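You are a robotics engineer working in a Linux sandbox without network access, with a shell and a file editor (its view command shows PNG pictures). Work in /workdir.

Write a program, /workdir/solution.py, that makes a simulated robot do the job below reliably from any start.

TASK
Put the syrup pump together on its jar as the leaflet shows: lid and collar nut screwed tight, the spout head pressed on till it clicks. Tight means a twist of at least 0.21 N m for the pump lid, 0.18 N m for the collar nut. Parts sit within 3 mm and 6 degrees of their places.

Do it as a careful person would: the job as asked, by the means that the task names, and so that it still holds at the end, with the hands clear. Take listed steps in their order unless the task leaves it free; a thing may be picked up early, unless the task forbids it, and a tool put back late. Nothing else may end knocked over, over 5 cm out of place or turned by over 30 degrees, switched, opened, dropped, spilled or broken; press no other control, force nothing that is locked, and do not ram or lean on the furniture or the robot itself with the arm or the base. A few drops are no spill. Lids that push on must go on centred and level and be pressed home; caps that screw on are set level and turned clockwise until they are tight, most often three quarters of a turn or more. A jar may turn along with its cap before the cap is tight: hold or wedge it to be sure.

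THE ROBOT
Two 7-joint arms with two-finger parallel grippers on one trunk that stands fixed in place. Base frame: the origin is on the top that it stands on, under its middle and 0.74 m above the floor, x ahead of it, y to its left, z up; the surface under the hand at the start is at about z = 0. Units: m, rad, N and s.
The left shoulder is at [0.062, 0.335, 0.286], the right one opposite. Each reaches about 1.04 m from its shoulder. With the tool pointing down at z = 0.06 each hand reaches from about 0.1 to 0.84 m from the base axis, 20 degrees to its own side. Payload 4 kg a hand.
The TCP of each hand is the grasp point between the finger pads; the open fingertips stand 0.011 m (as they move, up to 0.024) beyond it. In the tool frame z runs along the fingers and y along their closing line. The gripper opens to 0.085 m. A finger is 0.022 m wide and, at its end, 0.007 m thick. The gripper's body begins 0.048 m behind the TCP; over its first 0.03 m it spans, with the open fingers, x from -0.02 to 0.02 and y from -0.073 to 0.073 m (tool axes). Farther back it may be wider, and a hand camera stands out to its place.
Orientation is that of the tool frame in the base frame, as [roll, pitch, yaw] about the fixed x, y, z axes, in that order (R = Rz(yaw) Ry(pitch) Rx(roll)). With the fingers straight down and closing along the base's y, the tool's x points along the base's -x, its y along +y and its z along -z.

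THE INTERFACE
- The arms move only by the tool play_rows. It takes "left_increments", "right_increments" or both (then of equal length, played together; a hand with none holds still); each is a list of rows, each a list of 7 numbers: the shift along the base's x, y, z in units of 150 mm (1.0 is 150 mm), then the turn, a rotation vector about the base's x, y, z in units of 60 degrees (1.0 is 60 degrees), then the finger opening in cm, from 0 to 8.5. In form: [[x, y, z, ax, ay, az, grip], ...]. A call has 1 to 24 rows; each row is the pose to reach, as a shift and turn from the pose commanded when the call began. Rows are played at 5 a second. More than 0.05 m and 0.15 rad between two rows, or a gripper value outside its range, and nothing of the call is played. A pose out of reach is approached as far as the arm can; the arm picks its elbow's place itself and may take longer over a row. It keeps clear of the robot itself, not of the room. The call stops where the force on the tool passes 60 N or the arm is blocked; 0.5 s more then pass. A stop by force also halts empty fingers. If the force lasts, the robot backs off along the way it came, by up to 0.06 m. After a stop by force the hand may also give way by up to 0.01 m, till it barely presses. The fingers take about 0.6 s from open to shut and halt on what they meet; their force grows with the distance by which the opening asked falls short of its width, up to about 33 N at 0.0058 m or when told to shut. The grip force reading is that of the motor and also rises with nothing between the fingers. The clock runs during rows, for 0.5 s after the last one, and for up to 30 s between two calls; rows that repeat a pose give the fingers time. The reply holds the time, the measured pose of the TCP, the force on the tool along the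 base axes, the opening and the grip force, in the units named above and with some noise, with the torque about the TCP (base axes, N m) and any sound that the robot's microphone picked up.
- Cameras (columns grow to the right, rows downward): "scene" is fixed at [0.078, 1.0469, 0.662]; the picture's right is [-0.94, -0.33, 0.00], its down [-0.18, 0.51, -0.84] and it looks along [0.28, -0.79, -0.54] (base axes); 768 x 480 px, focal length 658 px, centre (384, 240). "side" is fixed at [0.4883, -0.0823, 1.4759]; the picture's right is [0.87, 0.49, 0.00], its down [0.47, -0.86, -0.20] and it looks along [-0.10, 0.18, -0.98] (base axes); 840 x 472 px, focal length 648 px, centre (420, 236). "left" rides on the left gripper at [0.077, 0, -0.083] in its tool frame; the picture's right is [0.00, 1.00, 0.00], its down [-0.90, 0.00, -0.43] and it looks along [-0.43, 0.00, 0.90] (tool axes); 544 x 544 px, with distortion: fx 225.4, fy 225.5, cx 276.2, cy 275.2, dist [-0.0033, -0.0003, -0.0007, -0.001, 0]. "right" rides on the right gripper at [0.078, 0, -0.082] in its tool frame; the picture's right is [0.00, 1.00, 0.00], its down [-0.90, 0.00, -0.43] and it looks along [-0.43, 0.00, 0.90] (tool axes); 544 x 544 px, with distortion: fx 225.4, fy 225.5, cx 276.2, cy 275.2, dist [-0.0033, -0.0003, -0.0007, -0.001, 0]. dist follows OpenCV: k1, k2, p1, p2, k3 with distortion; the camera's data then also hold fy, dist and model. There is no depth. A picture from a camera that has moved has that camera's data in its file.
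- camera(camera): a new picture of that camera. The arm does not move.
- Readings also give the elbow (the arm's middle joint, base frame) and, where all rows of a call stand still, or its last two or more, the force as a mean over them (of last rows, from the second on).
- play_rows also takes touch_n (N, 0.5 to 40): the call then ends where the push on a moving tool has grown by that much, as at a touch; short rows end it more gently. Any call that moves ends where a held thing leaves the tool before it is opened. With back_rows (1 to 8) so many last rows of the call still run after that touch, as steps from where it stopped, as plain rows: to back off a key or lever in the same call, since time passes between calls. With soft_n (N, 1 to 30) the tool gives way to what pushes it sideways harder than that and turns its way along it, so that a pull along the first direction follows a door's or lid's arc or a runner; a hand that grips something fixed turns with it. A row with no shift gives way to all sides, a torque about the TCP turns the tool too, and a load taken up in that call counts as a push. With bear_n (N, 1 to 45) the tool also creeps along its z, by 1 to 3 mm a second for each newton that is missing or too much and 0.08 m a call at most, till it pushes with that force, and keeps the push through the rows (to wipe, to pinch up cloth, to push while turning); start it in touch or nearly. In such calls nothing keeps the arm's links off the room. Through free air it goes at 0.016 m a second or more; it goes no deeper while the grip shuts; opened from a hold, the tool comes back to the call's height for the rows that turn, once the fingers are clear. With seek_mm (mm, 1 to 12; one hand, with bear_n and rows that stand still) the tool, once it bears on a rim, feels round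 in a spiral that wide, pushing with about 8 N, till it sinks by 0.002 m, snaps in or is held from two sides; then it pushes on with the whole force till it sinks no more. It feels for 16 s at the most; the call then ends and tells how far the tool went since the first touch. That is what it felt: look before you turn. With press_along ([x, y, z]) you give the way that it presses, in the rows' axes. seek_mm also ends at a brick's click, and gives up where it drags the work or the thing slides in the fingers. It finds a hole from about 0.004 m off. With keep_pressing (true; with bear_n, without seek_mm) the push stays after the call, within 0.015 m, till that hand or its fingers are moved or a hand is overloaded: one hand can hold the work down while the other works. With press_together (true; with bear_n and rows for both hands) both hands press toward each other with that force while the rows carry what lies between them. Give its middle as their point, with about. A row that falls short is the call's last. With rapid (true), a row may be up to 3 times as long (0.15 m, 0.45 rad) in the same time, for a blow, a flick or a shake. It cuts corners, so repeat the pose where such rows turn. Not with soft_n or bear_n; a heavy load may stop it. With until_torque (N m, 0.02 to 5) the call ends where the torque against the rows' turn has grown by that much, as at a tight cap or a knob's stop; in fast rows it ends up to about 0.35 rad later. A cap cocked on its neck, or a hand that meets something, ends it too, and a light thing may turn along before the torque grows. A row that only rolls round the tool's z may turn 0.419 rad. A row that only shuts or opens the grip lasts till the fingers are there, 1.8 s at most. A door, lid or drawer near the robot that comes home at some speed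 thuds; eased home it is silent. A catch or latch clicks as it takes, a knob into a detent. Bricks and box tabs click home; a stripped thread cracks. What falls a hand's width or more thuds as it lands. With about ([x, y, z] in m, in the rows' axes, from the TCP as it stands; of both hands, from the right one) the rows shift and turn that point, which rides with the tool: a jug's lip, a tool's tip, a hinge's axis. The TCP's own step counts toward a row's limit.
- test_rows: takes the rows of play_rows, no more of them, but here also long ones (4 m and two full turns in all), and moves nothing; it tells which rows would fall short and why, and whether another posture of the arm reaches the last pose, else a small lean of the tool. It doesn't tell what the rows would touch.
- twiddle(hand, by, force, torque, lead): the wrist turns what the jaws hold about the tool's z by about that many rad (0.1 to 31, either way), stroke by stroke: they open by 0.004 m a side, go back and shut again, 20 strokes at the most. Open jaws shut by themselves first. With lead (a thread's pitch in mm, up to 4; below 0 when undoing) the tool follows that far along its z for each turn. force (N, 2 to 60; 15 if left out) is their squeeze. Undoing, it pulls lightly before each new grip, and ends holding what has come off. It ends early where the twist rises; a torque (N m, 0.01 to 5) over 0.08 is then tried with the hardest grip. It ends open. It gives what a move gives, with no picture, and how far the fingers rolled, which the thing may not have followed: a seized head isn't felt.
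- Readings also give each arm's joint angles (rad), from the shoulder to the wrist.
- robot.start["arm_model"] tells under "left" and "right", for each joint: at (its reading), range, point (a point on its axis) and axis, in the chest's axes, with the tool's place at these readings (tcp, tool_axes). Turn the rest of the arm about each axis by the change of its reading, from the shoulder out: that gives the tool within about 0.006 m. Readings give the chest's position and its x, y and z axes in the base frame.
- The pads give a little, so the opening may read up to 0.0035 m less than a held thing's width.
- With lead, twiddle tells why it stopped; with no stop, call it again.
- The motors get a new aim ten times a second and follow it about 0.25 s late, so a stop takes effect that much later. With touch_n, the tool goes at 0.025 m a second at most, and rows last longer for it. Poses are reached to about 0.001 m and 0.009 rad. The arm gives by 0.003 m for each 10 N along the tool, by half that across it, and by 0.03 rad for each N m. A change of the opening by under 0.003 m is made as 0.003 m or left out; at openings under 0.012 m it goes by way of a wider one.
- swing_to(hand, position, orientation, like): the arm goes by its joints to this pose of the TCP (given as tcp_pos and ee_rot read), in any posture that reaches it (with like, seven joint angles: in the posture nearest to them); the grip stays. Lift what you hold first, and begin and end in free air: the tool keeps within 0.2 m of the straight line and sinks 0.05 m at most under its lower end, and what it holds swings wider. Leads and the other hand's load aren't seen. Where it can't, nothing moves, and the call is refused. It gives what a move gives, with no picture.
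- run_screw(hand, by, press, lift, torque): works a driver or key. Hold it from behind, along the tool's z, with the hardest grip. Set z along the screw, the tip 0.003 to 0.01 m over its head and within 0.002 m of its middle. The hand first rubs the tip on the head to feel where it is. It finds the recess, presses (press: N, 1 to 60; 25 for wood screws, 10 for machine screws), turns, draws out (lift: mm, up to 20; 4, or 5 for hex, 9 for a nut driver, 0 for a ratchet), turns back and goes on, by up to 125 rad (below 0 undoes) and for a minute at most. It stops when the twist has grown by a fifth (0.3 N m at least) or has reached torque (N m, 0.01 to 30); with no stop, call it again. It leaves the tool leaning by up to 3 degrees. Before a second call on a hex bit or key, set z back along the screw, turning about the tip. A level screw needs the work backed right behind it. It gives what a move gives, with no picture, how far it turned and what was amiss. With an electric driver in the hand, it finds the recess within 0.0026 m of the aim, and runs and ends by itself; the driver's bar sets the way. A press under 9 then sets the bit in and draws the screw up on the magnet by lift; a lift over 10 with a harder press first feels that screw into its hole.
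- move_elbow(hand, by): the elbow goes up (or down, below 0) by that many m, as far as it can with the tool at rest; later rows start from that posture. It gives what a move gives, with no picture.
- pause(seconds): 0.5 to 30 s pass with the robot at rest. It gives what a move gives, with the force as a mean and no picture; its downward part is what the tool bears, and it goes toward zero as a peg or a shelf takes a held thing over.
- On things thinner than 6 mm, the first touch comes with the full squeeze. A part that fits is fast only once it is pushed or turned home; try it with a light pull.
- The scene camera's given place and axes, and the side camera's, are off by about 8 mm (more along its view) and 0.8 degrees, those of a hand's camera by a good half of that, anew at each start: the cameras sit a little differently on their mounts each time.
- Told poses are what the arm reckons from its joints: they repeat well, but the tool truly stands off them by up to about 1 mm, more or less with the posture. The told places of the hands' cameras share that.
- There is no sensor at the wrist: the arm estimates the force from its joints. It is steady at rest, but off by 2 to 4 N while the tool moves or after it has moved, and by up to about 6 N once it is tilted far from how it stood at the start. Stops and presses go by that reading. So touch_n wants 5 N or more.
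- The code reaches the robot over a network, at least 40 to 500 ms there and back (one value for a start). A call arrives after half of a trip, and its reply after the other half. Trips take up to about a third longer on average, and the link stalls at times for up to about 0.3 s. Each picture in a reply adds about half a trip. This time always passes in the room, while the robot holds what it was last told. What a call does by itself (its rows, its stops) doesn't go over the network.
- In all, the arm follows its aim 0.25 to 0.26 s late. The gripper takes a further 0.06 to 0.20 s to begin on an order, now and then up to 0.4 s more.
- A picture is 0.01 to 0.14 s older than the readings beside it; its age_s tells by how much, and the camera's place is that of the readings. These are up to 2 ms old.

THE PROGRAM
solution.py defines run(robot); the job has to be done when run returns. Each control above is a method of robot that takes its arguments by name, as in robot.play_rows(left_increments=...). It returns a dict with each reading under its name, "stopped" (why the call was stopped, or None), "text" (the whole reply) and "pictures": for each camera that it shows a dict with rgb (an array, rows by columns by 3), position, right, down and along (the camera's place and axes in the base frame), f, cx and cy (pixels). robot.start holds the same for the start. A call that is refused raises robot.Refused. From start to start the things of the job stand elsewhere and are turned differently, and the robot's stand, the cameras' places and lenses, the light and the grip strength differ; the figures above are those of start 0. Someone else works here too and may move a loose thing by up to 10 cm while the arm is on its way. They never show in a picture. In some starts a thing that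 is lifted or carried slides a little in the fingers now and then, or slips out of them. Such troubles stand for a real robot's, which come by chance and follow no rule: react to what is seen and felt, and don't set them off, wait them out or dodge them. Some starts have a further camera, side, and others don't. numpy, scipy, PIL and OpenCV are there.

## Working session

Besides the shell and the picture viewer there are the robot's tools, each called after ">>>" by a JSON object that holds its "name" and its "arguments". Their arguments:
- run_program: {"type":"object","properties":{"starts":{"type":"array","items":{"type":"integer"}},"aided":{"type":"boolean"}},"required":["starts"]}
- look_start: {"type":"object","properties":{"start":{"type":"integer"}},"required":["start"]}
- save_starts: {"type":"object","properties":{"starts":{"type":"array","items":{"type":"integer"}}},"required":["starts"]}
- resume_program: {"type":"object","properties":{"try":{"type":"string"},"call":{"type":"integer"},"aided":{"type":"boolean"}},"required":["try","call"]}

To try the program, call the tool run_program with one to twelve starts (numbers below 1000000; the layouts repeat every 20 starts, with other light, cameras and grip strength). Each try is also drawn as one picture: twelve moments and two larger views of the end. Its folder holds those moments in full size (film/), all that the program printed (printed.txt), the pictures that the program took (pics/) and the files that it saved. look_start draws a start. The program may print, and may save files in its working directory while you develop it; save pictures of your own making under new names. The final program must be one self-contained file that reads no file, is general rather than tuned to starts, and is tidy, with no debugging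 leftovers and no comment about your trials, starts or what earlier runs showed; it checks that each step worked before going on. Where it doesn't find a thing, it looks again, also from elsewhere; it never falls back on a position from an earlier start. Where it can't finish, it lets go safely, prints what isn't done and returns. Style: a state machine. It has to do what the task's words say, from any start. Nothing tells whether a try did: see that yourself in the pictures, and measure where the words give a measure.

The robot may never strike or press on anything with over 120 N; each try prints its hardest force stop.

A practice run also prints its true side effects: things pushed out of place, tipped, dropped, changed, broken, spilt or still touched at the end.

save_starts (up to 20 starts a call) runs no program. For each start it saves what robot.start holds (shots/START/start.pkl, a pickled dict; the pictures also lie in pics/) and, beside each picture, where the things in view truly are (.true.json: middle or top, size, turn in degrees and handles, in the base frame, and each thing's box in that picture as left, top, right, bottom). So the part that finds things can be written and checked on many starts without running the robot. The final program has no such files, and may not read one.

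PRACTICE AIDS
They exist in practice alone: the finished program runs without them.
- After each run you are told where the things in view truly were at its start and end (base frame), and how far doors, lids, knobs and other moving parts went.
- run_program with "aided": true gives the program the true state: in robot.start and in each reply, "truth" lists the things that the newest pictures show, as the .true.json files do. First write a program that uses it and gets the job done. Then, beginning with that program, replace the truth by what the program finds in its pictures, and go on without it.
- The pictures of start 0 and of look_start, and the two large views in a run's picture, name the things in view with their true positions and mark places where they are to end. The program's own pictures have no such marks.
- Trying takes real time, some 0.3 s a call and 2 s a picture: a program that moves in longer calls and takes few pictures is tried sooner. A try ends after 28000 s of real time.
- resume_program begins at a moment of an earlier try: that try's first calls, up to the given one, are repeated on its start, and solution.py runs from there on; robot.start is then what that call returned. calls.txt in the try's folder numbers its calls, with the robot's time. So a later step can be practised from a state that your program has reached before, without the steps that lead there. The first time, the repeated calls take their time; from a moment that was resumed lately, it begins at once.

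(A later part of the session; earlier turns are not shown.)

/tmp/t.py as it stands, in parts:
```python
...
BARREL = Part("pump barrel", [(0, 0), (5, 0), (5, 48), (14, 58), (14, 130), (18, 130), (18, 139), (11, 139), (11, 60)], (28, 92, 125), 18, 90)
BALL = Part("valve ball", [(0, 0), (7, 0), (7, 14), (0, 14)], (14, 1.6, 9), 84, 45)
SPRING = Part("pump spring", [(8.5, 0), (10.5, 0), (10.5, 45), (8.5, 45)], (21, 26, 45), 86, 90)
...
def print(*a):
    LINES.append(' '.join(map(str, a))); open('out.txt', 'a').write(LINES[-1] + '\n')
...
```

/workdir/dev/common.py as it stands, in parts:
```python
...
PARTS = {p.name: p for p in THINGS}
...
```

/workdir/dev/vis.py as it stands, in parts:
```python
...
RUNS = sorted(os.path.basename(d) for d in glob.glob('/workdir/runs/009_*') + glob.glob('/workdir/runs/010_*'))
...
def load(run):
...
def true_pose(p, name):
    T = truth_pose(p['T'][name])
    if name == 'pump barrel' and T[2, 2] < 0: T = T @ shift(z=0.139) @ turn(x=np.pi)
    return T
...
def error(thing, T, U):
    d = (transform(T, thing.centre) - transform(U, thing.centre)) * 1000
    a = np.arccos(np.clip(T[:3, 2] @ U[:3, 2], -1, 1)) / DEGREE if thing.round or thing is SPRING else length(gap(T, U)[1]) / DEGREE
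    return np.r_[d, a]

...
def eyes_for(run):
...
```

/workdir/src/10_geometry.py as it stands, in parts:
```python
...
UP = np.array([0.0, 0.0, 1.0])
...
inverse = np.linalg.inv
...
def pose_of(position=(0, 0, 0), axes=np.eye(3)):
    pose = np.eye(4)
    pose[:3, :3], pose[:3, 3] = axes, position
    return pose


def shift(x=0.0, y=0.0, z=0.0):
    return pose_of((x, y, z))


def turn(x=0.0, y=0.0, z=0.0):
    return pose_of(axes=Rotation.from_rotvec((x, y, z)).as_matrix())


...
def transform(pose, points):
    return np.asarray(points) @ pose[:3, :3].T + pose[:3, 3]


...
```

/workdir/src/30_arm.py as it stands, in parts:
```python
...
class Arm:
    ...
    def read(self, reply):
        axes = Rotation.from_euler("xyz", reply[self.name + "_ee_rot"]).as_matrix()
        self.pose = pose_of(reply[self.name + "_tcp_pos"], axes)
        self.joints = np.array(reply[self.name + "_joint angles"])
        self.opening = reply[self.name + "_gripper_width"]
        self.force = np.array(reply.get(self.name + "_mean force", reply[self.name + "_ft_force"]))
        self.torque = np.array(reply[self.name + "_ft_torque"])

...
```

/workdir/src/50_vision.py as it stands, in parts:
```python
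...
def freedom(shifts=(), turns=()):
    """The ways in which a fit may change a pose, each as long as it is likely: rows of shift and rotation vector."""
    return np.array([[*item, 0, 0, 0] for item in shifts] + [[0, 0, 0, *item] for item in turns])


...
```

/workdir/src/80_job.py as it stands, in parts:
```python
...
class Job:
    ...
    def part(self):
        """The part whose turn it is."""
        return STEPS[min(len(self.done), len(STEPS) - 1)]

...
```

```bash
cd /workdir && cat src/80_job.py
```

```text
# ----------------------------------------------------------------------------
# The job: each state is a method that does one step, checks it and returns the next state
# ----------------------------------------------------------------------------

SURVEY_STATIONS = [(0.36, 0.22), (0.33, 0.20), (0.38, 0.24), (0.30, 0.20)]
SURVEY_HEIGHT = 0.36
MAX_SETBACKS, MAX_PLANS, MAX_SEARCHES = 8, 14, 3
FREE_TURN, MOST_TURN = 8.7, 10.6
TIGHT_TORQUE = 0.42


class Job:
    def __init__(self, robot):
        self.rig = Rig(robot)
        self.world = World(self.rig.arms)
        self.planner = Planner(self.rig, self.world)
        self.chooser = Chooser(self.planner)
        self.eyes = Eyes(self.rig, self.world)
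        self.done, self.counts, self.turned = [], Counter(), Counter()
        self.plan = None
        self.inside = None
        self.label_read = False

    def run(self):
        state = self.survey
        while state:
            try:
                state = state()
            except Setback as setback:
                print(f"{state.__name__}: {setback}")
                state = self.recover

    @property
    def part(self):
        """The part whose turn it is."""
        return STEPS[min(len(self.done), len(STEPS) - 1)]

    def count(self, what):
        """Count one more of something for the present step, and give the sum."""
        self.counts[what, self.part] += 1
        return self.counts[what, self.part]

    # ---- Looking round

    def survey(self):
        """Look at the whole top with both hands, each turned four ways."""
        views = []
        for arm in reversed(self.rig.arms):
            side, shots = np.sign(arm.base[1]), []
            unwind = -np.sign(arm.joints[6] * arm.axes[6, 2])
            arm.order = FULL_OPENING
            for quarter, (x, y) in enumerate(SURVEY_STATIONS):
                station = shift(x, side * y, SURVEY_HEIGHT) @ turn(z=unwind * quarter * np.pi / 2) @ POINT_DOWN
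                try:
                    self.planner.try_in_turn([(arm, station)], tidy=self.plan is not None)
                except NoWay:
                    continue
                shots.append(self.eyes.shoot(arm))
            views += self.eyes.develop(arm, shots or [self.eyes.shoot(arm)])
        self.eyes.update(views)
        all_found = all(thing in self.world.poses for thing in THINGS)
        return self.choose if all_found or self.counts else self.search

    def search(self):
        """Look for what is missing from closer by, all over the top."""
        round_ = self.count("searches")
        if round_ > MAX_SEARCHES:
            return self.finish
        views = []
        for spot in top_grid(self.world.top + [(0.14 + 0.06 * round_, 0.06 + 0.06 * round_), (-0.1, -0.05)], 0.27).reshape(-1, 3):
            yaws = SPINS[::3]
            poses = np.array([pose_of(spot + UP * height) @ turn(z=yaw) @ POINT_DOWN for height in (0.25, 0.33) for yaw in yaws])
            try:
                arm = self.planner.visit(self.rig.arms, poses, np.tile(np.cos(yaws - 2.4 * (round_ + len(views))), 2))
            except NoWay:
                continue
            views.append(self.eyes.look(arm))
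        self.eyes.update(views, keep=True)
        return self.choose

    def read_label(self):
        """The spout is to point a quarter turn from the jar's label, so look at the jar from all round."""
        jar, views = self.world.poses[JAR], []
        for bearing in np.array([0, 4, 2, 6, 1, 5, 3, 7]) * np.pi / 4:
            choices = [(bearing + aside, distance, height) for aside in (0, 0.3, -0.3)
                       for distance, height in ((0.15, 0.14), (0.13, 0.2), (0.2, 0.26))]
            poses = np.array([pose_of(jar[:3, 3] + heading(angle) * distance + UP * height) @ turn(z=angle + np.pi) @ POINT_DOWN
                              for angle, distance, height in choices])
            try:
                arm = self.planner.visit(self.rig.arms, poses, [abs(angle - bearing) + 5 * height for angle, _, height in choices])
            except NoWay:
                continue
            views.append(self.eyes.look(arm))
            self.confirm(JAR, views[-1:])
            facing = label_bearing(views, self.world.poses[JAR])
            if facing is not None:
                self.world.put(JAR, pose_of(self.world.poses[JAR][:3, 3]) @ turn(z=facing + np.pi / 2))
                break
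        else:
            print("the jar's label could not be seen, so the spout may point another way than in the leaflet")
        self.label_read = True
        return self.choose

    def confirm(self, thing, views, screens=()):
        """Refit a thing that should be in view, and give how far that moved it."""
        before = self.world.poses[thing]
        score, pose = self.eyes.refind(thing, views, screens)
        if score < LIKELY:
            self.eyes.misses.append((thing, before))
            raise Setback(f"the {thing.name} is not where it was")
        self.world.put(thing, pose)
        return length(transform(pose, thing.corners) - transform(before, thing.corners)).max() if thing is not SPRING else length(pose[:3, 3] - before[:3, 3])

    # ---- Taking a part

    def choose(self):
        """Decide what to take next, with which hand and by which hold."""
        part, self.plan = self.part, self.plan and self.plan._replace(target=None)
        if len(self.done) == len(STEPS) or self.count("plans") > MAX_PLANS:
            return self.finish
        if JAR not in self.world.poses or part not in self.world.poses:
            return self.search
        if part is SPOUT and not self.label_read:
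            return self.read_label
        on_pump = part in SCREWED and part in self.world.stacked
        self.plan = self.chooser.to_turn(part) if on_pump else self.chooser.to_build(part)
        return self.approach

    def approach(self):
        """Bring the hand over the part, and go on only if two looks agree on where it is."""
        _, part, arm, hold, target, _ = self.plan
        thing = JAR if part in self.world.stacked else part
        grasp = self.world.poses[part] @ hold.pose
        self.planner.park(self.rig.other(arm), [grasp] + ([] if target is None else [shift(z=rise) @ target @ hold.pose for rise in (0, 0.12)]))
        arm.order = hold.width + PLAY
        hovers = [grasp @ shift(x, y, z) for x, y, z in ((-0.035, 0, -0.07), (-0.02, 0.03, -0.07), (-0.02, -0.03, -0.07), (0, 0, -0.07))]
        hovers = [hover for hover in hovers if self.planner.hand_clearance(between(grasp @ BACK_OFF, hover, 3), arm.order).min() > 0.012]
        self.planner.try_in_turn([(arm, hover) for hover in [*self.eyes.rank_sights(arm, hovers, thing)[:2], grasp @ BACK_OFF]],
                                 then=[grasp @ BACK_OFF, grasp])
        views = [self.eyes.look(arm)]
        if self.confirm(thing, views) > 0.005:
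            return self.choose
        self.rig.insist(self.rig.glide(arm, self.world.poses[part] @ hold.pose @ BACK_OFF, self.world.poses[part] @ hold.pose @ shift(z=-0.035)))
        views.append(self.eyes.look(arm))
        if self.confirm(thing, views) > 0.0025 or self.planner.hand_clearance((self.world.poses[part] @ hold.pose)[None], arm.order)[0] < -0.001:
            return self.choose
        return self.grip

    def grip(self):
        """Feel the way in, shut the fingers and check the width."""
        _, part, arm, hold, target, _ = self.plan
        grasp = self.world.poses[part] @ hold.pose
        self.rig.insist(self.rig.glide(arm, grasp @ shift(z=-0.03)))
        self.rig.glide(arm, grasp, step=0.005, touch_n=10)
        if length(arm.pose[:3, 3] - grasp[:3, 3]) > 0.003:
            raise Setback(f"the hand met something on its way to the {part.name}")
        self.rig.set_fingers(arm, 0)
        if not self.holding():
            raise Setback(f"the fingers did not shut on the {part.name}")
        if target is None:
            return self.screw
        self.world.take(part)
        self.take_up(inverse(hold.pose))
        return self.carry

    def holding(self):
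        return -0.005 < self.plan.arm.opening - self.plan.hold.width < 0.003

    def take_up(self, inside):
        """Note where the held part sits in the tool's frame."""
        points = transform(inside, self.plan.part.cloud[::2])
        self.inside, self.plan.arm.load = inside, np.column_stack([points, np.full(len(points), 0.003)])

    def look_at_load(self):
        """Take a view, and see that the part is still in the fingers and how it sits there."""
        view = self.eyes.look(self.plan.arm)
        if not self.holding():
            raise Setback(f"the {self.plan.part.name} slipped out of the fingers")
        if self.plan.part is not BALL:
            self.take_up(fit_held(self.plan.part, view, self.inside))
        return view

    def carry(self):
        """Lift the part clear of where it lay."""
        self.rig.insist(self.rig.glide(self.plan.arm, shift(z=0.02) @ self.plan.arm.aim))
        return self.align if self.plan.final else self.set_down

    def set_down(self):
        """Put the part down in the open."""
        _, part, arm, _, target, _ = self.plan
        self.planner.travel(arm, shift(z=0.03) @ target @ inverse(self.inside), then=[target @ inverse(self.inside)])
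        self.look_at_load()
        self.rig.insist(self.rig.glide(arm, shift(z=0.02) @ target @ inverse(self.inside)))
        self.lower(shift(z=-0.003) @ target @ inverse(self.inside))
        self.world.put(part, target)
        self.let_go()
        return self.choose

    # ---- Building it in

    def tool_for(self, height):
        """The tool pose that holds the part upright on the pump's axis, with its foot at that height."""
        jar, part = self.world.poses[JAR], self.plan.part
        spin = 0.0 if part is SPOUT else yaw_of(self.plan.target @ self.plan.hold.pose @ self.inside) - yaw_of(jar)
        return jar @ shift(z=height) @ turn(z=spin) @ inverse(self.inside)

    def align(self):
        """Measure the pump and the held part with the same camera, and bring the part over its place."""
        _, part, arm, _, _, _ = self.plan
        height = self.world.pump().height + 0.012
        over, low = self.tool_for(height), self.tool_for(part.release)
        self.planner.park(self.rig.other(arm), [over, low])
        beside = [moved(over, heading(angle) * distance + UP * 0.02) for angle in SPINS[::3] for distance in (0.05, 0.11)]
        beside = [pose for pose in beside if self.planner.hand_clearance(between(over, pose, 4), arm.opening, arm.load).min() > 0.006]
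        sights = self.eyes.rank_sights(arm, beside, JAR, [(part, self.inside)])
        self.planner.try_in_turn([(arm, pose) for pose in [*sights[:3], over]], then=[over, low])
        views = [self.look_at_load()]
        if self.locate_pump(views) > 0.005:
            return self.align if self.count("plans") <= MAX_PLANS else self.recover
        self.rig.insist(self.rig.glide(arm, self.tool_for(height)))
        views.append(self.look_at_load())
        if self.locate_pump(views) > 0.002:
            return self.align if self.count("plans") <= MAX_PLANS else self.recover
        self.rig.insist(self.rig.glide(arm, self.tool_for(height - 0.005)))
        return self.insert

    def locate_pump(self, views):
        return self.confirm(JAR, views, [(self.plan.part, view.tool @ self.inside) for view in views[-1:]])

    def lower(self, goal):
        """Feel the way down to the goal, as far as the fingers stay clear."""
        arm = self.plan.arm
        path = between(arm.aim, goal, 80)
        blocked = self.planner.hand_clearance(path, arm.opening + 0.004) < 0.0005
        self.rig.glide(arm, path[max(0, np.argmax(np.r_[blocked, True]) - 1)], step=0.004, touch_n=8)
        if not self.holding():
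            raise Setback(f"the {self.plan.part.name} slipped out of the fingers")

    def foot_height(self):
        return (inverse(self.world.poses[JAR]) @ self.plan.arm.pose @ self.inside)[2, 3]

    def insert(self):
        """Lower the part into its place; if it stands too high, feel round for the way in, or measure again."""
        _, part, arm, _, _, _ = self.plan
        highest = part.release + 0.001
        self.lower(self.tool_for(part.landing - 0.003))
        if self.foot_height() > highest:
            self.lower(self.tool_for(part.landing - 0.003))
        if self.foot_height() > highest and self.count("jams") > 1:
            self.rig.stay(arm, 3, bear_n=8, seek_mm=4, press_along=[0, 0, -1])
            self.lower(shift(z=part.landing - 0.003 - self.foot_height()) @ arm.aim)
        if self.foot_height() <= highest:
            return self.press if part is SPOUT else self.release
        print(f"insert: the {part.name} stands {1000 * (self.foot_height() - part.landing):.0f} mm high")
        self.rig.insist(self.rig.glide(arm, shift(z=self.world.pump().height + 0.012 - self.foot_height()) @ arm.aim))
        if self.counts["jams", part] % 3 == 0:
            raise Setback(f"the {part.name} does not go into its place")
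        return self.align

    def press(self):
        """Press the spout head on, harder and harder, till it clicks."""
        arm = self.plan.arm
        for force in (15, 25, 35, 45, 45):
            if "snap" in self.rig.stay(arm, 6, bear_n=force, press_along=[0, 0, -1])["text"]:
                break
        else:
            self.rig.glide(arm, shift(z=-0.02) @ arm.aim, step=0.001)
        self.rig.glide(arm, shift(z=0.001) @ arm.pose)
        return self.release

    def release(self):
        part = self.plan.part
        self.let_go()
        self.world.stack(part, shift(z=part.seat if part is SPOUT else part.landing))
        return self.check

    def let_go(self):
        """Open the fingers and draw the hand back along them."""
        arm = self.plan.arm
        self.rig.glide(arm, arm.pose)
        self.rig.set_fingers(arm, self.plan.hold.width + PLAY)
        self.inside, arm.load = None, NO_LOAD
        self.rig.glide(arm, arm.aim @ BACK_OFF)

    def screw(self):
        """Turn the part clockwise, stroke by stroke, till two fresh grips in a row meet the tightening torque."""
        _, part, arm, hold, _, _ = self.plan
        stops = 0
        while stops < 2:
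            if self.turned[part] > MOST_TURN or self.count("strokes") > 40:
                raise Setback(f"the {part.name} does not get tight")
            careful = stops or self.turned[part] > FREE_TURN - 0.1
            angle = min(self.free_roll(1), 0.5 if careful else FREE_TURN - self.turned[part])
            went, stopped = self.twist(angle, 0.022 if careful else 0.14) if angle > 0.05 else (0, False)
            self.turned[part] += went
            stops = (stops + 1 if went < 0.2 else 1) if stopped else 0
            if stops == 1 or self.free_roll(1) < 0.3:
                self.regrip(min(self.free_roll(-1), max(0.6, MOST_TURN - self.turned[part] - self.free_roll(1))))
        self.let_go()
        self.world.stack(part, shift(z=part.seat))
        return self.check

    def free_roll(self, sense):
        """How far the hand can roll about its own axis, clockwise (1) or back (-1)."""
        arm, planner = self.plan.arm, self.planner
        path = np.array([arm.aim @ turn(z=sense * ROW_TURN * row) for row in range(1, ROWS_PER_CALL + 1)])
        joints = planner.follow(arm, arm.joints[None], path[None])[0][0]
        good = ((arm.slack(joints) > min(0.2, arm.slack(arm.joints) - 0.02))
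                & (planner.arm_clearance(arm, joints) > min(0.03, planner.arm_clearance(arm, arm.joints[None])[0] - 0.003))
                & (planner.hand_clearance(path, self.plan.hold.width + PLAY, skip=[JAR, *self.world.stacked]) > 0.008))
        return ROW_TURN * np.argmin(np.r_[good, False])

    def twist(self, angle, step):
        """One stroke, pressing down so that the jar stays; gives how far it went and whether the torque stopped it."""
        arm = self.plan.arm
        start, rows = arm.pose, int(np.ceil(angle / step - 1e-6))
        _, reply = self.rig.play(arm, [arm.aim @ turn(z=angle * row / rows) for row in range(1, rows + 1)],
                                 bear_n=10, until_torque=TIGHT_TORQUE)
        return wrap(yaw_of(start) - yaw_of(arm.pose) - 2) + 2, "torque" in (reply["stopped"] or "")

    def regrip(self, back):
        """Open, roll back round the pump's axis and grip again."""
        _, part, arm, hold, _, _ = self.plan
        self.rig.glide(arm, arm.pose)
        self.rig.set_fingers(arm, hold.width + PLAY)
        foot = part.landing - (part.landing - part.seat) * min(1, self.turned[part] / (3 * np.pi))
        start = self.world.poses[JAR] @ shift(z=foot) @ hold.pose
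        start = start @ turn(z=wrap(yaw_of(start) - yaw_of(arm.aim)))
        self.rig.play(arm, [start @ turn(z=-angle) for angle in np.linspace(0, back, 2 + int(back / 0.3))])
        self.rig.set_fingers(arm, 0)
        if not self.holding():
            raise Setback(f"the fingers did not shut on the {part.name}")

    def check(self):
        """See that the part sits where it should."""
        part = self.part
        self.eyes.look(self.plan.arm)
        if part in IN_BORE or part is BARREL:
            self.look_into_bore()
        if abs(self.world.stacked[part][2, 3] - part.seat) < 1e-6:
            self.done.append(part)
        return self.choose

    def look_into_bore(self):
        arm = self.plan.arm
        camera = self.eyes.mounts[arm][:3, 3]
        poses = np.array([self.world.poses[JAR] @ shift(z=0.29) @ turn(z=yaw) @ POINT_DOWN @ pose_of(-camera) for yaw in SPINS[::2]])
        return self.eyes.look(self.planner.visit([arm], poses))

    # ---- When things go wrong

    def recover(self):
        """Set down what is still held, draw the hand back and take a fresh look."""
        setbacks = self.count("setbacks")
        if self.plan:
            arm = self.plan.arm
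            self.chooser.shunned.append((arm, self.world.poses.get(self.plan.part, np.eye(4)) @ self.plan.hold.pose))
            if self.inside is not None and self.holding():
                plan = self.chooser.to_set_down(self.plan, self.inside) if self.count("set-downs") < 3 else None
                if plan:
                    self.plan = plan
                    return self.set_down
                self.lower(shift(z=-0.5) @ arm.aim)
            if arm.order == 0:
                self.let_go()
        return self.survey if setbacks <= MAX_SETBACKS else self.finish

    def finish(self):
        """Take the hands clear and say what, if anything, is not done."""
        for arm in self.rig.arms:
            try:
                self.planner.park(arm)
            except Setback as setback:
                print(f"finish: {setback}")
        missing = [part.name for part in STEPS if part not in self.done]
        print("not done: " + ", ".join(missing) if missing else "the pump is put together")
        return None


def run(robot):
    Job(robot).run()
```

```bash
cd /workdir && cat dev/common.py dev/mock.py dev/vis.py dev/t_close.py dev/t_sum.py dev/t_survey.py dev/show.py
```

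```text
import pickle, time
PARTS = {p.name: p for p in THINGS}
def truth_pose(t):
    part = PARTS.get(t['name']); yaw = t['yaw'] * DEGREE; tilt = t['tilt'] * DEGREE
    R = turn(z=yaw) @ turn(x=tilt) if t['name'] != 'valve ball' else np.eye(4)
    off = shift(z=-t['size'][2] / 2)
    if part is SPOUT: off = off @ shift(x=-0.032)
    return shift(*t['centre']) @ R @ off
STD = ('clock','_tcp_pos','_ee_rot','_ft_force','_ft_torque','_gripper_width','_grip_force','_joint angles','_elbow','chest','joints allow','mean force','stops so far','taken')
class Spy:
    """Wraps the robot: logs every call."""
    def __init__(s, robot, strip=False):
        s.robot = robot; s.Refused = robot.Refused; s.start = robot.start; s.log = []; s.n = 0; s.tag = ''; s.last = robot.start
        s.truth = {t['name']: t for t in robot.start.get('truth', [])}
        s.log.append(dict(n=0, call='start', tag='', args={}, reply=robot.start))
    def __getattr__(s, name):
        f = getattr(s.robot, name)
        def g(**kw):
            s.n += 1
            try: r = f(**kw)
            except s.Refused as e:
                print('   #%d refused %s %s' % (s.n, name, e)); raise
            if 'clock' in r: s.last = r
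            if name == 'camera': s.truth.update({t['name']: t for t in r.get('truth', [])})
            s.log.append(dict(n=s.n, call=name, tag=s.tag, args=kw, reply=r))
            ex = [l for l in r['text'].split('\n') if not any(k in l.split(':')[0] for k in STD)]
            if ex: print('   #%d %s: %s' % (s.n, name, ' | '.join(ex)))
            return r
        return g
    def st(s, arm):
        l = s.last; h = arm.name
        return f"#{s.n} t={l['clock']} p={l[h+'_tcp_pos']} yaw={l[h+'_ee_rot'][2]} q7={l[h+'_joint angles'][6]} F={l[h+'_ft_force']} T={l[h+'_ft_torque']} w={l[h+'_gripper_width']} g={l[h+'_grip_force']}"
    def save(s): pickle.dump(s.log, open('log.pkl', 'wb'))
"""Kinematic stand-in for the robot (no physics) to test planning offline."""
import pickle, json, glob
class Mock:
    class Refused(Exception): pass
    def __init__(s, i):
        s.start = pickle.load(open(f'/workdir/shots/{i}/start.pkl', 'rb')); th = {}
        for f in glob.glob(f'/workdir/shots/{i}/pics/*.true.json'):
            for t in json.load(open(f))['things']: th[t['name']] = t
        if 'leaflet' not in th: th['leaflet'] = dict(name='leaflet', centre=[0.76, -0.335, 0.133], size=[0.42, 0.193, 0.265], yaw=180, tilt=0)
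        s.start['truth'] = list(th.values()); s.arms = {n: Arm(n, s.start) for n in ('left', 'right')}
        s.q = {n: a.joints for n, a in s.arms.items()}; s.T = {n: a.pose for n, a in s.arms.items()}; s.w = {n: 0.085 for n in s.arms}; s.clock = 0; s.swings = 0; s.elbows = 0
    def reply(s, text=''):
        r = dict(stopped=None, text=text or 'clock: 0', clock=round(s.clock, 1), pictures={}, truth=s.start['truth'])
        for n in s.arms:
            r.update({n + '_tcp_pos': s.T[n][:3, 3].round(4).tolist(), n + '_ee_rot': Rotation.from_matrix(s.T[n][:3, :3]).as_euler('xyz').round(4).tolist(), n + '_joint angles': s.q[n].round(3).tolist(),
                      n + '_gripper_width': s.w[n], n + '_ft_force': [0, 0, 0], n + '_ft_torque': [0, 0, 0], n + '_grip_force': 0})
        return r
    def play_rows(s, **kw):
        text = ''
        for n, a in s.arms.items():
            rows = kw.get(n + '_increments')
            if rows is None: continue
            T0 = s.T[n]; m = len(rows)
            for r in np.array(rows):
                T = moved(T0, r[:3] * 0.15, r[3:6] * np.pi / 3); d, w = gap(s.T[n], T)
                if length(d) > 0.05 or length(w) > 0.15: raise s.Refused(f'row too long {length(d)} {length(w)}')
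                q, ok = a.solve(s.q[n][None], T[None], 6)
                if a.slack(q)[0] < 0 or length(gap(a.forward(q)[0][0], T)[0]) > 0.002: text = 'out of reach'; break
                s.q[n], s.T[n], s.w[n] = q[0], T, r[6] / 100
        s.clock += 0.2 * m + 0.8
        return s.reply(text)
    def swing_to(s, hand, position, orientation, like):
        s.clock += 3 + 3 * np.abs(s.q[hand] - like).max(); s.q[hand] = np.array(like); s.swings += 1
        s.T[hand] = pose_of(position, Rotation.from_euler('xyz', orientation).as_matrix()); return s.reply()
    def move_elbow(s, hand, by):
        q, g = s.arms[hand].postures(s.T[hand][None]); s.q[hand] = min(q[g], key=lambda v: np.abs(v - s.q[hand])[4:].max()); s.clock += 3; s.elbows += 1; return s.reply()
    def camera(s, camera): r = s.reply(); r['pictures'] = {camera: s.start['pictures'][camera]}; return r
    def twiddle(s, **kw): return s.reply()
    def pause(s, **kw): return s.reply()
"""Offline helpers: exec the sources, load logged pictures, draw overlays."""
import glob, pickle, sys, os, time
for _f in sorted(glob.glob('/workdir/src/*.py')): exec(compile(open(_f).read(), _f, 'exec'))
exec(open('/workdir/dev/common.py').read())
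sys.path.insert(0, '/workdir/dev')
from show import pics, sheet, label
np.set_printoptions(precision=2, suppress=True, linewidth=170)
RUNS = sorted(os.path.basename(d) for d in glob.glob('/workdir/runs/009_*') + glob.glob('/workdir/runs/010_*'))
def tool_of(p):
    l, c = p['last'], p['cam']
    return pose_of(l[c + '_tcp_pos'], Rotation.from_euler('xyz', l[c + '_ee_rot']).as_matrix())
def crop(view, centre, half, size=400, marks=(), text=''):
    k = size / (2 * half); c = np.array(centre, float)
    M = np.array([[k, 0, size / 2 - k * c[0]], [0, k, size / 2 - k * c[1]]])
    im = cv2.warpAffine(view.rgb, M, (size, size), flags=cv2.INTER_CUBIC)
    for px, col in marks:
        for q in px: cv2.circle(im, tuple(np.rint((np.clip(k * (q - c) + size / 2, -999, 9999)) * 16).astype(int).tolist()), 14, col, -1, cv2.LINE_AA, 4)
    return label(im, text)
def overlay(view, shapes, pose, size=400, text='', pad=1.25, screens=()):
    P, px, n = view.edges(shapes, pose, screens)
    h = view.project(transform(pose, np.vstack([x for s in shapes for x in s.hulls]))); lo, hi = np.clip(h.min(0), 0, 544), np.clip(h.max(0), 0, 544)
    return crop(view, (lo + hi) / 2, max(8, pad * (hi - lo).max() / 2), size, [(px, (0, 255, 255))], text)
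MOUNT = pickle.load(open('/workdir/dev/mount.pkl', 'rb')); _TOLD = {}
def load(run):
    P = pics(run); st = pickle.load(open(f'/workdir/runs/{run}/log.pkl', 'rb'))[0]['reply']
    for c in ('left', 'right'):
        _TOLD[run, c] = inverse(tool_of(dict(last=st, cam=c))) @ camera_pose(st['pictures'][c])
        if (run, c) not in MOUNT:
            MOUNT[run, c] = find_mount([st['pictures'][c]] + [p['pic'] for p in P if p['cam'] == c and p['last'][c + '_gripper_width'] > 0.084][:4], _TOLD[run, c])[0]
            pickle.dump(MOUNT, open('/workdir/dev/mount.pkl', 'wb'))
    for i, p in enumerate(P):
        p['run'], p['i'] = run, i; p['tool'] = camera_pose(p['pic']) @ inverse(_TOLD[run, p['cam']]); p['w'] = p['last'][p['cam'] + '_gripper_width']
        p['T'] = {t['name']: t for t in p['truth'] or []}
    return P
def view_of(p):
    v = View(p['pic'], p['tool'] @ MOUNT[p['run'], p['cam']]); v.tool = p['tool']; v.rgb = p['pic']['rgb']
    v.block(v.free, [transform(p['tool'], h) for h in gripper_hulls(p['w'])]); return v
def true_pose(p, name):
    T = truth_pose(p['T'][name])
    if name == 'pump barrel' and T[2, 2] < 0: T = T @ shift(z=0.139) @ turn(x=np.pi)
    return T
_WOOD = {}
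def full_view(p, P):
    v = view_of(p); k = p['run'], p['cam']
    if k not in _WOOD: _WOOD[k] = wood_shade([view_of(q) for q in P if q['cam'] == p['cam'] and (q['tag'].startswith('survey') or q['tag'] == '')])
    v.wood = _WOOD[k]; return v
def error(thing, T, U):
    d = (transform(T, thing.centre) - transform(U, thing.centre)) * 1000
    a = np.arccos(np.clip(T[:3, 2] @ U[:3, 2], -1, 1)) / DEGREE if thing.round or thing is SPRING else length(gap(T, U)[1]) / DEGREE
    return np.r_[d, a]

class FakeRig:
    def __init__(s, run):
        st = pickle.load(open(f'/workdir/runs/{run}/log.pkl', 'rb'))[0]['reply']
        s.robot = type('R', (), dict(start=st))(); s.arms = [Arm(n, st) for n in ('left', 'right')]
    def picture(s, arm): return s.p['pic']
def eyes_for(run):
    P = load(run); rig = FakeRig(run); world = World(rig.arms); eyes = Eyes(rig, world)
    for a in rig.arms: eyes.mounts[a] = MOUNT[run, a.name]
    def shot(p):
        for a in rig.arms: a.read(p['last'])
        rig.p = p; arm = rig.arms[p['cam'] == 'right']; return arm, eyes.shoot(arm)
    def look(p):
        arm, sh = shot(p); v = eyes.develop(arm, [sh])[0]; v.rgb = p['pic']['rgb']; return v
    for a in rig.arms: eyes.develop(a, [shot(p)[1] for p in P if p['cam'] == a.name and (p['tag'].startswith('survey') or p['tag'] == '')][:4])
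    return P, eyes, look
exec(open('/workdir/dev/vis.py').read())
import collections
rng=np.random.default_rng(0); R=collections.defaultdict(list)
def set_truth(W,p,skip=()):
    W.poses={}; W.stacked={}
    for n in p['T']:
        if n in PARTS and PARTS[n] not in skip:
            T=true_pose(p,n)
            if abs(T[2,2])>0.999 and T[2,3]<0.003: T[2,3]=0
            W.poses[PARTS[n]]=T
for run in RUNS[int(sys.argv[1])::2]:
    P,eyes,look=eyes_for(run); W=eyes.world; inside0=None
    for p in P:
        kind,_,name=p['tag'].partition(' ')
        if name not in p['T']: continue
        th=PARTS[name]
        if th is BARREL and run[-2:] in('45','47'): continue
        if kind=='hover':
            v=look(p); set_truth(W,p); U=W.poses[th].copy()
            W.poses[th]=shift(*rng.normal(0,0.002,2))@U; sc,T=eyes.refind(th,[v]); 
            fs=[]
            for k in range(2):
                W.poses[th]=shift(*(heading(rng.uniform(0,7))*(0.02+2*th.size)))@U; fs.append(eyes.refind(th,[v])[0])
            R['hover',name].append((run[-2:],sc,max(fs),*error(th,T,U)))
        if kind in('look','over'):
            v=look(p); U=true_pose(p,name); ins=inverse(v.tool)@U
            guess=shift(rng.normal(0,0.0004))@inverse(v.tool)@shift(z=rng.choice([0,0,0.004]))@U
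            m=0; I=fit_held(th,v,guess); R['held',name].append((run[-2:],m,0,*(transform(I,th.centre)-transform(ins,th.centre))*1000,error(th,I,ins)[3]))
            if 'syrup jar' in p['T'] and run[-2:]!='47':
                set_truth(W,p,[th]); J=W.poses[JAR].copy()
                for q in STEPS[:STEPS.index(th)]:
                    if q in W.poses and length(W.poses[q][:2,3]-J[:2,3])<0.005: W.stack(q,shift(z=W.poses[q][2,3]))
                W.put(JAR,shift(*rng.normal(0,0.002,2))@J); sc,T=eyes.refind(JAR,[v],[(th,U)])
                W.put(JAR,shift(0.04,0.03)@J); fs=eyes.refind(JAR,[v],[(th,U)])[0]
                R['stack '+kind,name].append((run[-2:],sc,fs,*error(JAR,T,J)))
pickle.dump(dict(R),open(f'/tmp/r{sys.argv[1]}.pkl','wb'))
import pickle,numpy as np,collections
np.set_printoptions(precision=2,suppress=True,linewidth=170)
R=collections.defaultdict(list)
for i in (0,1):
    for k,v in pickle.load(open(f'/tmp/r{i}.pkl','rb')).items(): R[k]+=v
for k in sorted(R):
    A=np.array([r[1:] for r in R[k]]); bad=[r[0] for r in R[k] if np.linalg.norm(r[3:6])>2 or r[6]>3]
    print(f'{k[0]:10} {k[1][-7:]:7} n={len(A):2} sc {A[:,0].min():.2f}-{np.median(A[:,0]):.2f} false<={A[:,1].max():.2f} med',np.median(A[:,2:],0),'rms',np.sqrt((A[:,2:]**2).mean(0)),bad)
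exec(open('/workdir/dev/vis.py').read())
for run in RUNS[3:][int(sys.argv[1])::2]:
    P,eyes,look=eyes_for(run); S=[p for p in P if p['tag'].startswith('survey')]; V=[look(p) for p in S]; TT={}
    for p in S: TT.update(p['T'])
    t0=time.time(); eyes.update(V); W=eyes.world; out=[]
    for th in THINGS:
        if th not in W.poses: out.append(th.name+' MISSING'); continue
        T=W.poses[th]; sc=likeness(th,T,nearest(V,transform(T,th.centre),())[:5],W.others(th))[0]
        e=error(th,T,true_pose(dict(T=TT),th.name)) if th.name in TT else np.zeros(4)
        out.append(f"{th.name.split()[-1][:4]} {sc:.2f}"+(f" BAD{e.round(1)}" if length(e[:3])>3 or e[3]>5 else ''))
    print(run[4:],round(time.time()-t0),W.top.ravel(),' '.join(out))
import sys, pickle, numpy as np, cv2
def pics(run):
    L = pickle.load(open(f'/workdir/runs/{run}/log.pkl','rb')); out=[]; last=L[0]['reply']
    for e in L:
        r=e['reply']
        if 'clock' in r: last=r
        if e['call']=='camera':
            for k,p in r['pictures'].items(): out.append(dict(n=e['n'],tag=e['tag'],cam=k,pic=p,last=last,truth=r.get('truth')))
    return out
def sheet(ims, cols, path):
    h=max(i.shape[0] for i in ims); w=max(i.shape[1] for i in ims); rows=-(-len(ims)//cols)
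    S=np.zeros((rows*h,cols*w,3),np.uint8)
    for k,i in enumerate(ims): S[k//cols*h:k//cols*h+i.shape[0],k%cols*w:k%cols*w+i.shape[1]]=i
    cv2.imwrite(path,S[...,::-1])
def label(im,t):
    im=np.ascontiguousarray(im).copy(); cv2.putText(im,t,(4,14),0,0.45,(0,0,0),3); cv2.putText(im,t,(4,14),0,0.45,(255,255,0),1); return im
if __name__=='__main__':
    P=pics(sys.argv[1])
    if len(sys.argv)==2:
        for i,p in enumerate(P): print(i,p['n'],p['tag'],p['cam'])
    else:
        idx=[int(a) for a in sys.argv[2].split(',')]
        sheet([label(P[i]['pic']['rgb'],f"{i} {P[i]['tag']} {P[i]['cam']}") for i in idx],int(sys.argv[3]) if len(sys.argv)>3 else 3,'/workdir/view/s.png')
```

```bash
cd /workdir && export OMP_NUM_THREADS=1 && cat > dev/t_held.py <<'EOF'
exec(open('/workdir/dev/vis.py').read())
import collections
rng=np.random.default_rng(0); R=collections.defaultdict(list)
def cands(part, view, inside):
    x, y, z = view.tool[:3, :3].T
    expected, pivot = view.tool @ inside, transform(view.tool, (0, 0, 0.012))
    def attempt(drop, tip, looseness):
        ways = freedom([0.0007 * x, 0.0003 * y, 0.0007 * z, 0.003 * looseness * UP],
                       [0.003 * x, 0.04 * looseness * y, 0.003 * z, (0.2 if part is SPRING else 0.03) * expected[:3, 2]])
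        guess = pose_of(pivot - UP * drop) @ turn(*tip * y) @ pose_of(-pivot) @ expected
        T, m = fit(part.shapes, guess, [view], ways, pivot, (), (5, 4, 3, 2, 2))
        return drop, tip, looseness, m, inverse(view.tool) @ T
    return [attempt(0, 0, 0.15)] + [attempt(d, t, 1) for d in (0, 0.003, 0.006, 0.009, 0.013, -0.003) for t in (0, 0.12, -0.12)]
out=[]
for run in RUNS[int(sys.argv[1])::2]:
    P,eyes,look=eyes_for(run)
    for p in P:
        kind,_,name=p['tag'].partition(' ')
        if name not in p['T'] or kind not in('look','over'): continue
        th=PARTS[name]
        if th is BARREL and run[-2:] in('45','47') or th is BALL: continue
        v=look(p); U=true_pose(p,name); ins=inverse(v.tool)@U
        for slide in (0,0.004):
            guess=shift(rng.normal(0,0.0004))@inverse(v.tool)@shift(z=slide)@U
            if th is SPRING: guess=guess@turn(z=rng.uniform(0,7))
            out.append((run,kind,name,slide,[(*c[:4],np.r_[(transform(c[4],th.centre)-transform(ins,th.centre))*1000,error(th,c[4],ins)[3]]) for c in cands(th,v,guess)]))
pickle.dump(out,open(f'/tmp/h{sys.argv[1]}.pkl','wb'))
EOF
(python3 dev/t_held.py 0 & python3 dev/t_held.py 1; wait) 2>&1 | tail
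cat > /tmp/hs.py <<'EOF'
import pickle,numpy as np,collections
np.set_printoptions(precision=1,suppress=True,linewidth=170)
D=pickle.load(open('/tmp/h0.pkl','rb'))+pickle.load(open('/tmp/h1.pkl','rb'))
rules={'firm':lambda C:C[0],'best':lambda C:max(C[1:],key=lambda c:c[3]-0.04*(c[0]!=0)),
 'best+tip':lambda C:max(C[1:],key=lambda c:c[3]-0.04*(c[0]!=0)-0.02*(c[1]!=0)),
 'm.02':lambda C:max(C,key=lambda c:c[3]-0.02*(c[2]==1)-0.02*(c[0]!=0)-0.02*(c[1]!=0))}
for name in sorted({d[2] for d in D}):
  for slide in (0,0.004):
    s=f'{name[-7:]:7} {slide:5}'
    for k,f in rules.items():
        A=np.array([f(d[4])[4] for d in D if d[2]==name and d[3]==slide]); s+=f' | {k} {np.sqrt((A**2).mean(0))}'
    print(s, 'match %.2f'%np.median([max(c[3] for c in d[4]) for d in D if d[2]==name]))
EOF
python3 /tmp/hs.py
```

```text
lar nut     0 | firm [0.5 0.6 0.5 0.1] | best [0.5 0.7 0.7 0.4] | best+tip [0.5 0.7 0.7 0.4] | m.02 [0.5 0.7 0.6 0.2] match 0.58
lar nut 0.004 | firm [0.6 0.5 1.8 0.1] | best [0.4 0.6 0.7 0.5] | best+tip [0.4 0.7 0.7 0.5] | m.02 [0.5 0.7 0.7 0.5] match 0.58
de bush     0 | firm [0.6 0.2 0.4 0. ] | best [0.5 0.2 0.9 1.6] | best+tip [0.5 0.2 0.9 1.6] | m.02 [0.6 0.2 0.6 0.1] match 0.46
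de bush 0.004 | firm [1.3 0.1 3.  0. ] | best [0.5 0.2 1.3 2.2] | best+tip [0.4 0.2 1.3 1.6] | m.02 [0.4 0.2 1.2 0.9] match 0.46
on ring     0 | firm [0.6 0.4 0.5 0. ] | best [0.4 0.4 1.2 1.7] | best+tip [0.4 0.3 1.1 1.3] | m.02 [0.6 0.4 0.6 0.8] match 0.59
on ring 0.004 | firm [1.  0.2 3.  0. ] | best [0.3 0.3 1.4 1.8] | best+tip [0.3 0.3 1.4 1.8] | m.02 [0.3 0.4 1.2 1.4] match 0.59
 barrel     0 | firm [1.1 0.5 0.8 0.3] | best [2.  0.5 1.3 1.4] | best+tip [1.8 0.5 1.2 0.7] | m.02 [1.8 0.5 1.2 0.6] match 0.51
 barrel 0.004 | firm [3.3 0.4 1.5 0.2] | best [1.7 0.5 1.2 0.7] | best+tip [1.8 0.5 1.2 0.7] | m.02 [1.8 0.5 1.2 0.7] match 0.51
ump lid     0 | firm [0.8 0.5 0.6 0.2] | best [0.9 0.5 0.9 1.1] | best+tip [0.9 0.5 0.9 1.1] | m.02 [0.8 0.5 0.8 0.7] match 0.49
ump lid 0.004 | firm [0.9 0.5 1.8 0.2] | best [1.  0.5 1.5 0.6] | best+tip [0.9 0.5 1.5 0.6] | m.02 [1.1 0.7 1.9 0.4] match 0.49
plunger     0 | firm [0.2 0.7 0.3 0.2] | best [1.3 0.7 2.5 1. ] | best+tip [0.8 0.7 1.9 0.6] | m.02 [0.8 0.7 1.7 0.6] match 0.59
plunger 0.004 | firm [0.8 0.7 3.6 0.2] | best [1.4 0.7 2.7 1.2] | best+tip [0.8 0.7 1.9 0.6] | m.02 [0.9 0.7 2.1 0.7] match 0.59
 spring     0 | firm [0.5 0.2 0.3 0. ] | best [1.4 0.2 2.  4.1] | best+tip [0.6 0.2 0.9 1.2] | m.02 [0.7 0.3 2.2 1.6] match 0.39
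 spring 0.004 | firm [0.5 0.2 3.8 0. ] | best [1.  0.2 2.6 3.3] | best+tip [0.6 0.2 2.5 1.9] | m.02 [0.6 0.3 3.2 1.6] match 0.39
ut head     0 | firm [0.7 0.5 0.6 0.4] | best [0.8 0.5 0.9 0.6] | best+tip [0.8 0.5 0.8 0.6] | m.02 [0.7 0.5 0.6 0.5] match 0.62
ut head 0.004 | firm [1.  0.4 2.  0.7] | best [0.7 0.5 0.9 0.7] | best+tip [0.7 0.5 0.9 0.7] | m.02 [0.7 0.5 0.9 0.7] match 0.62
```

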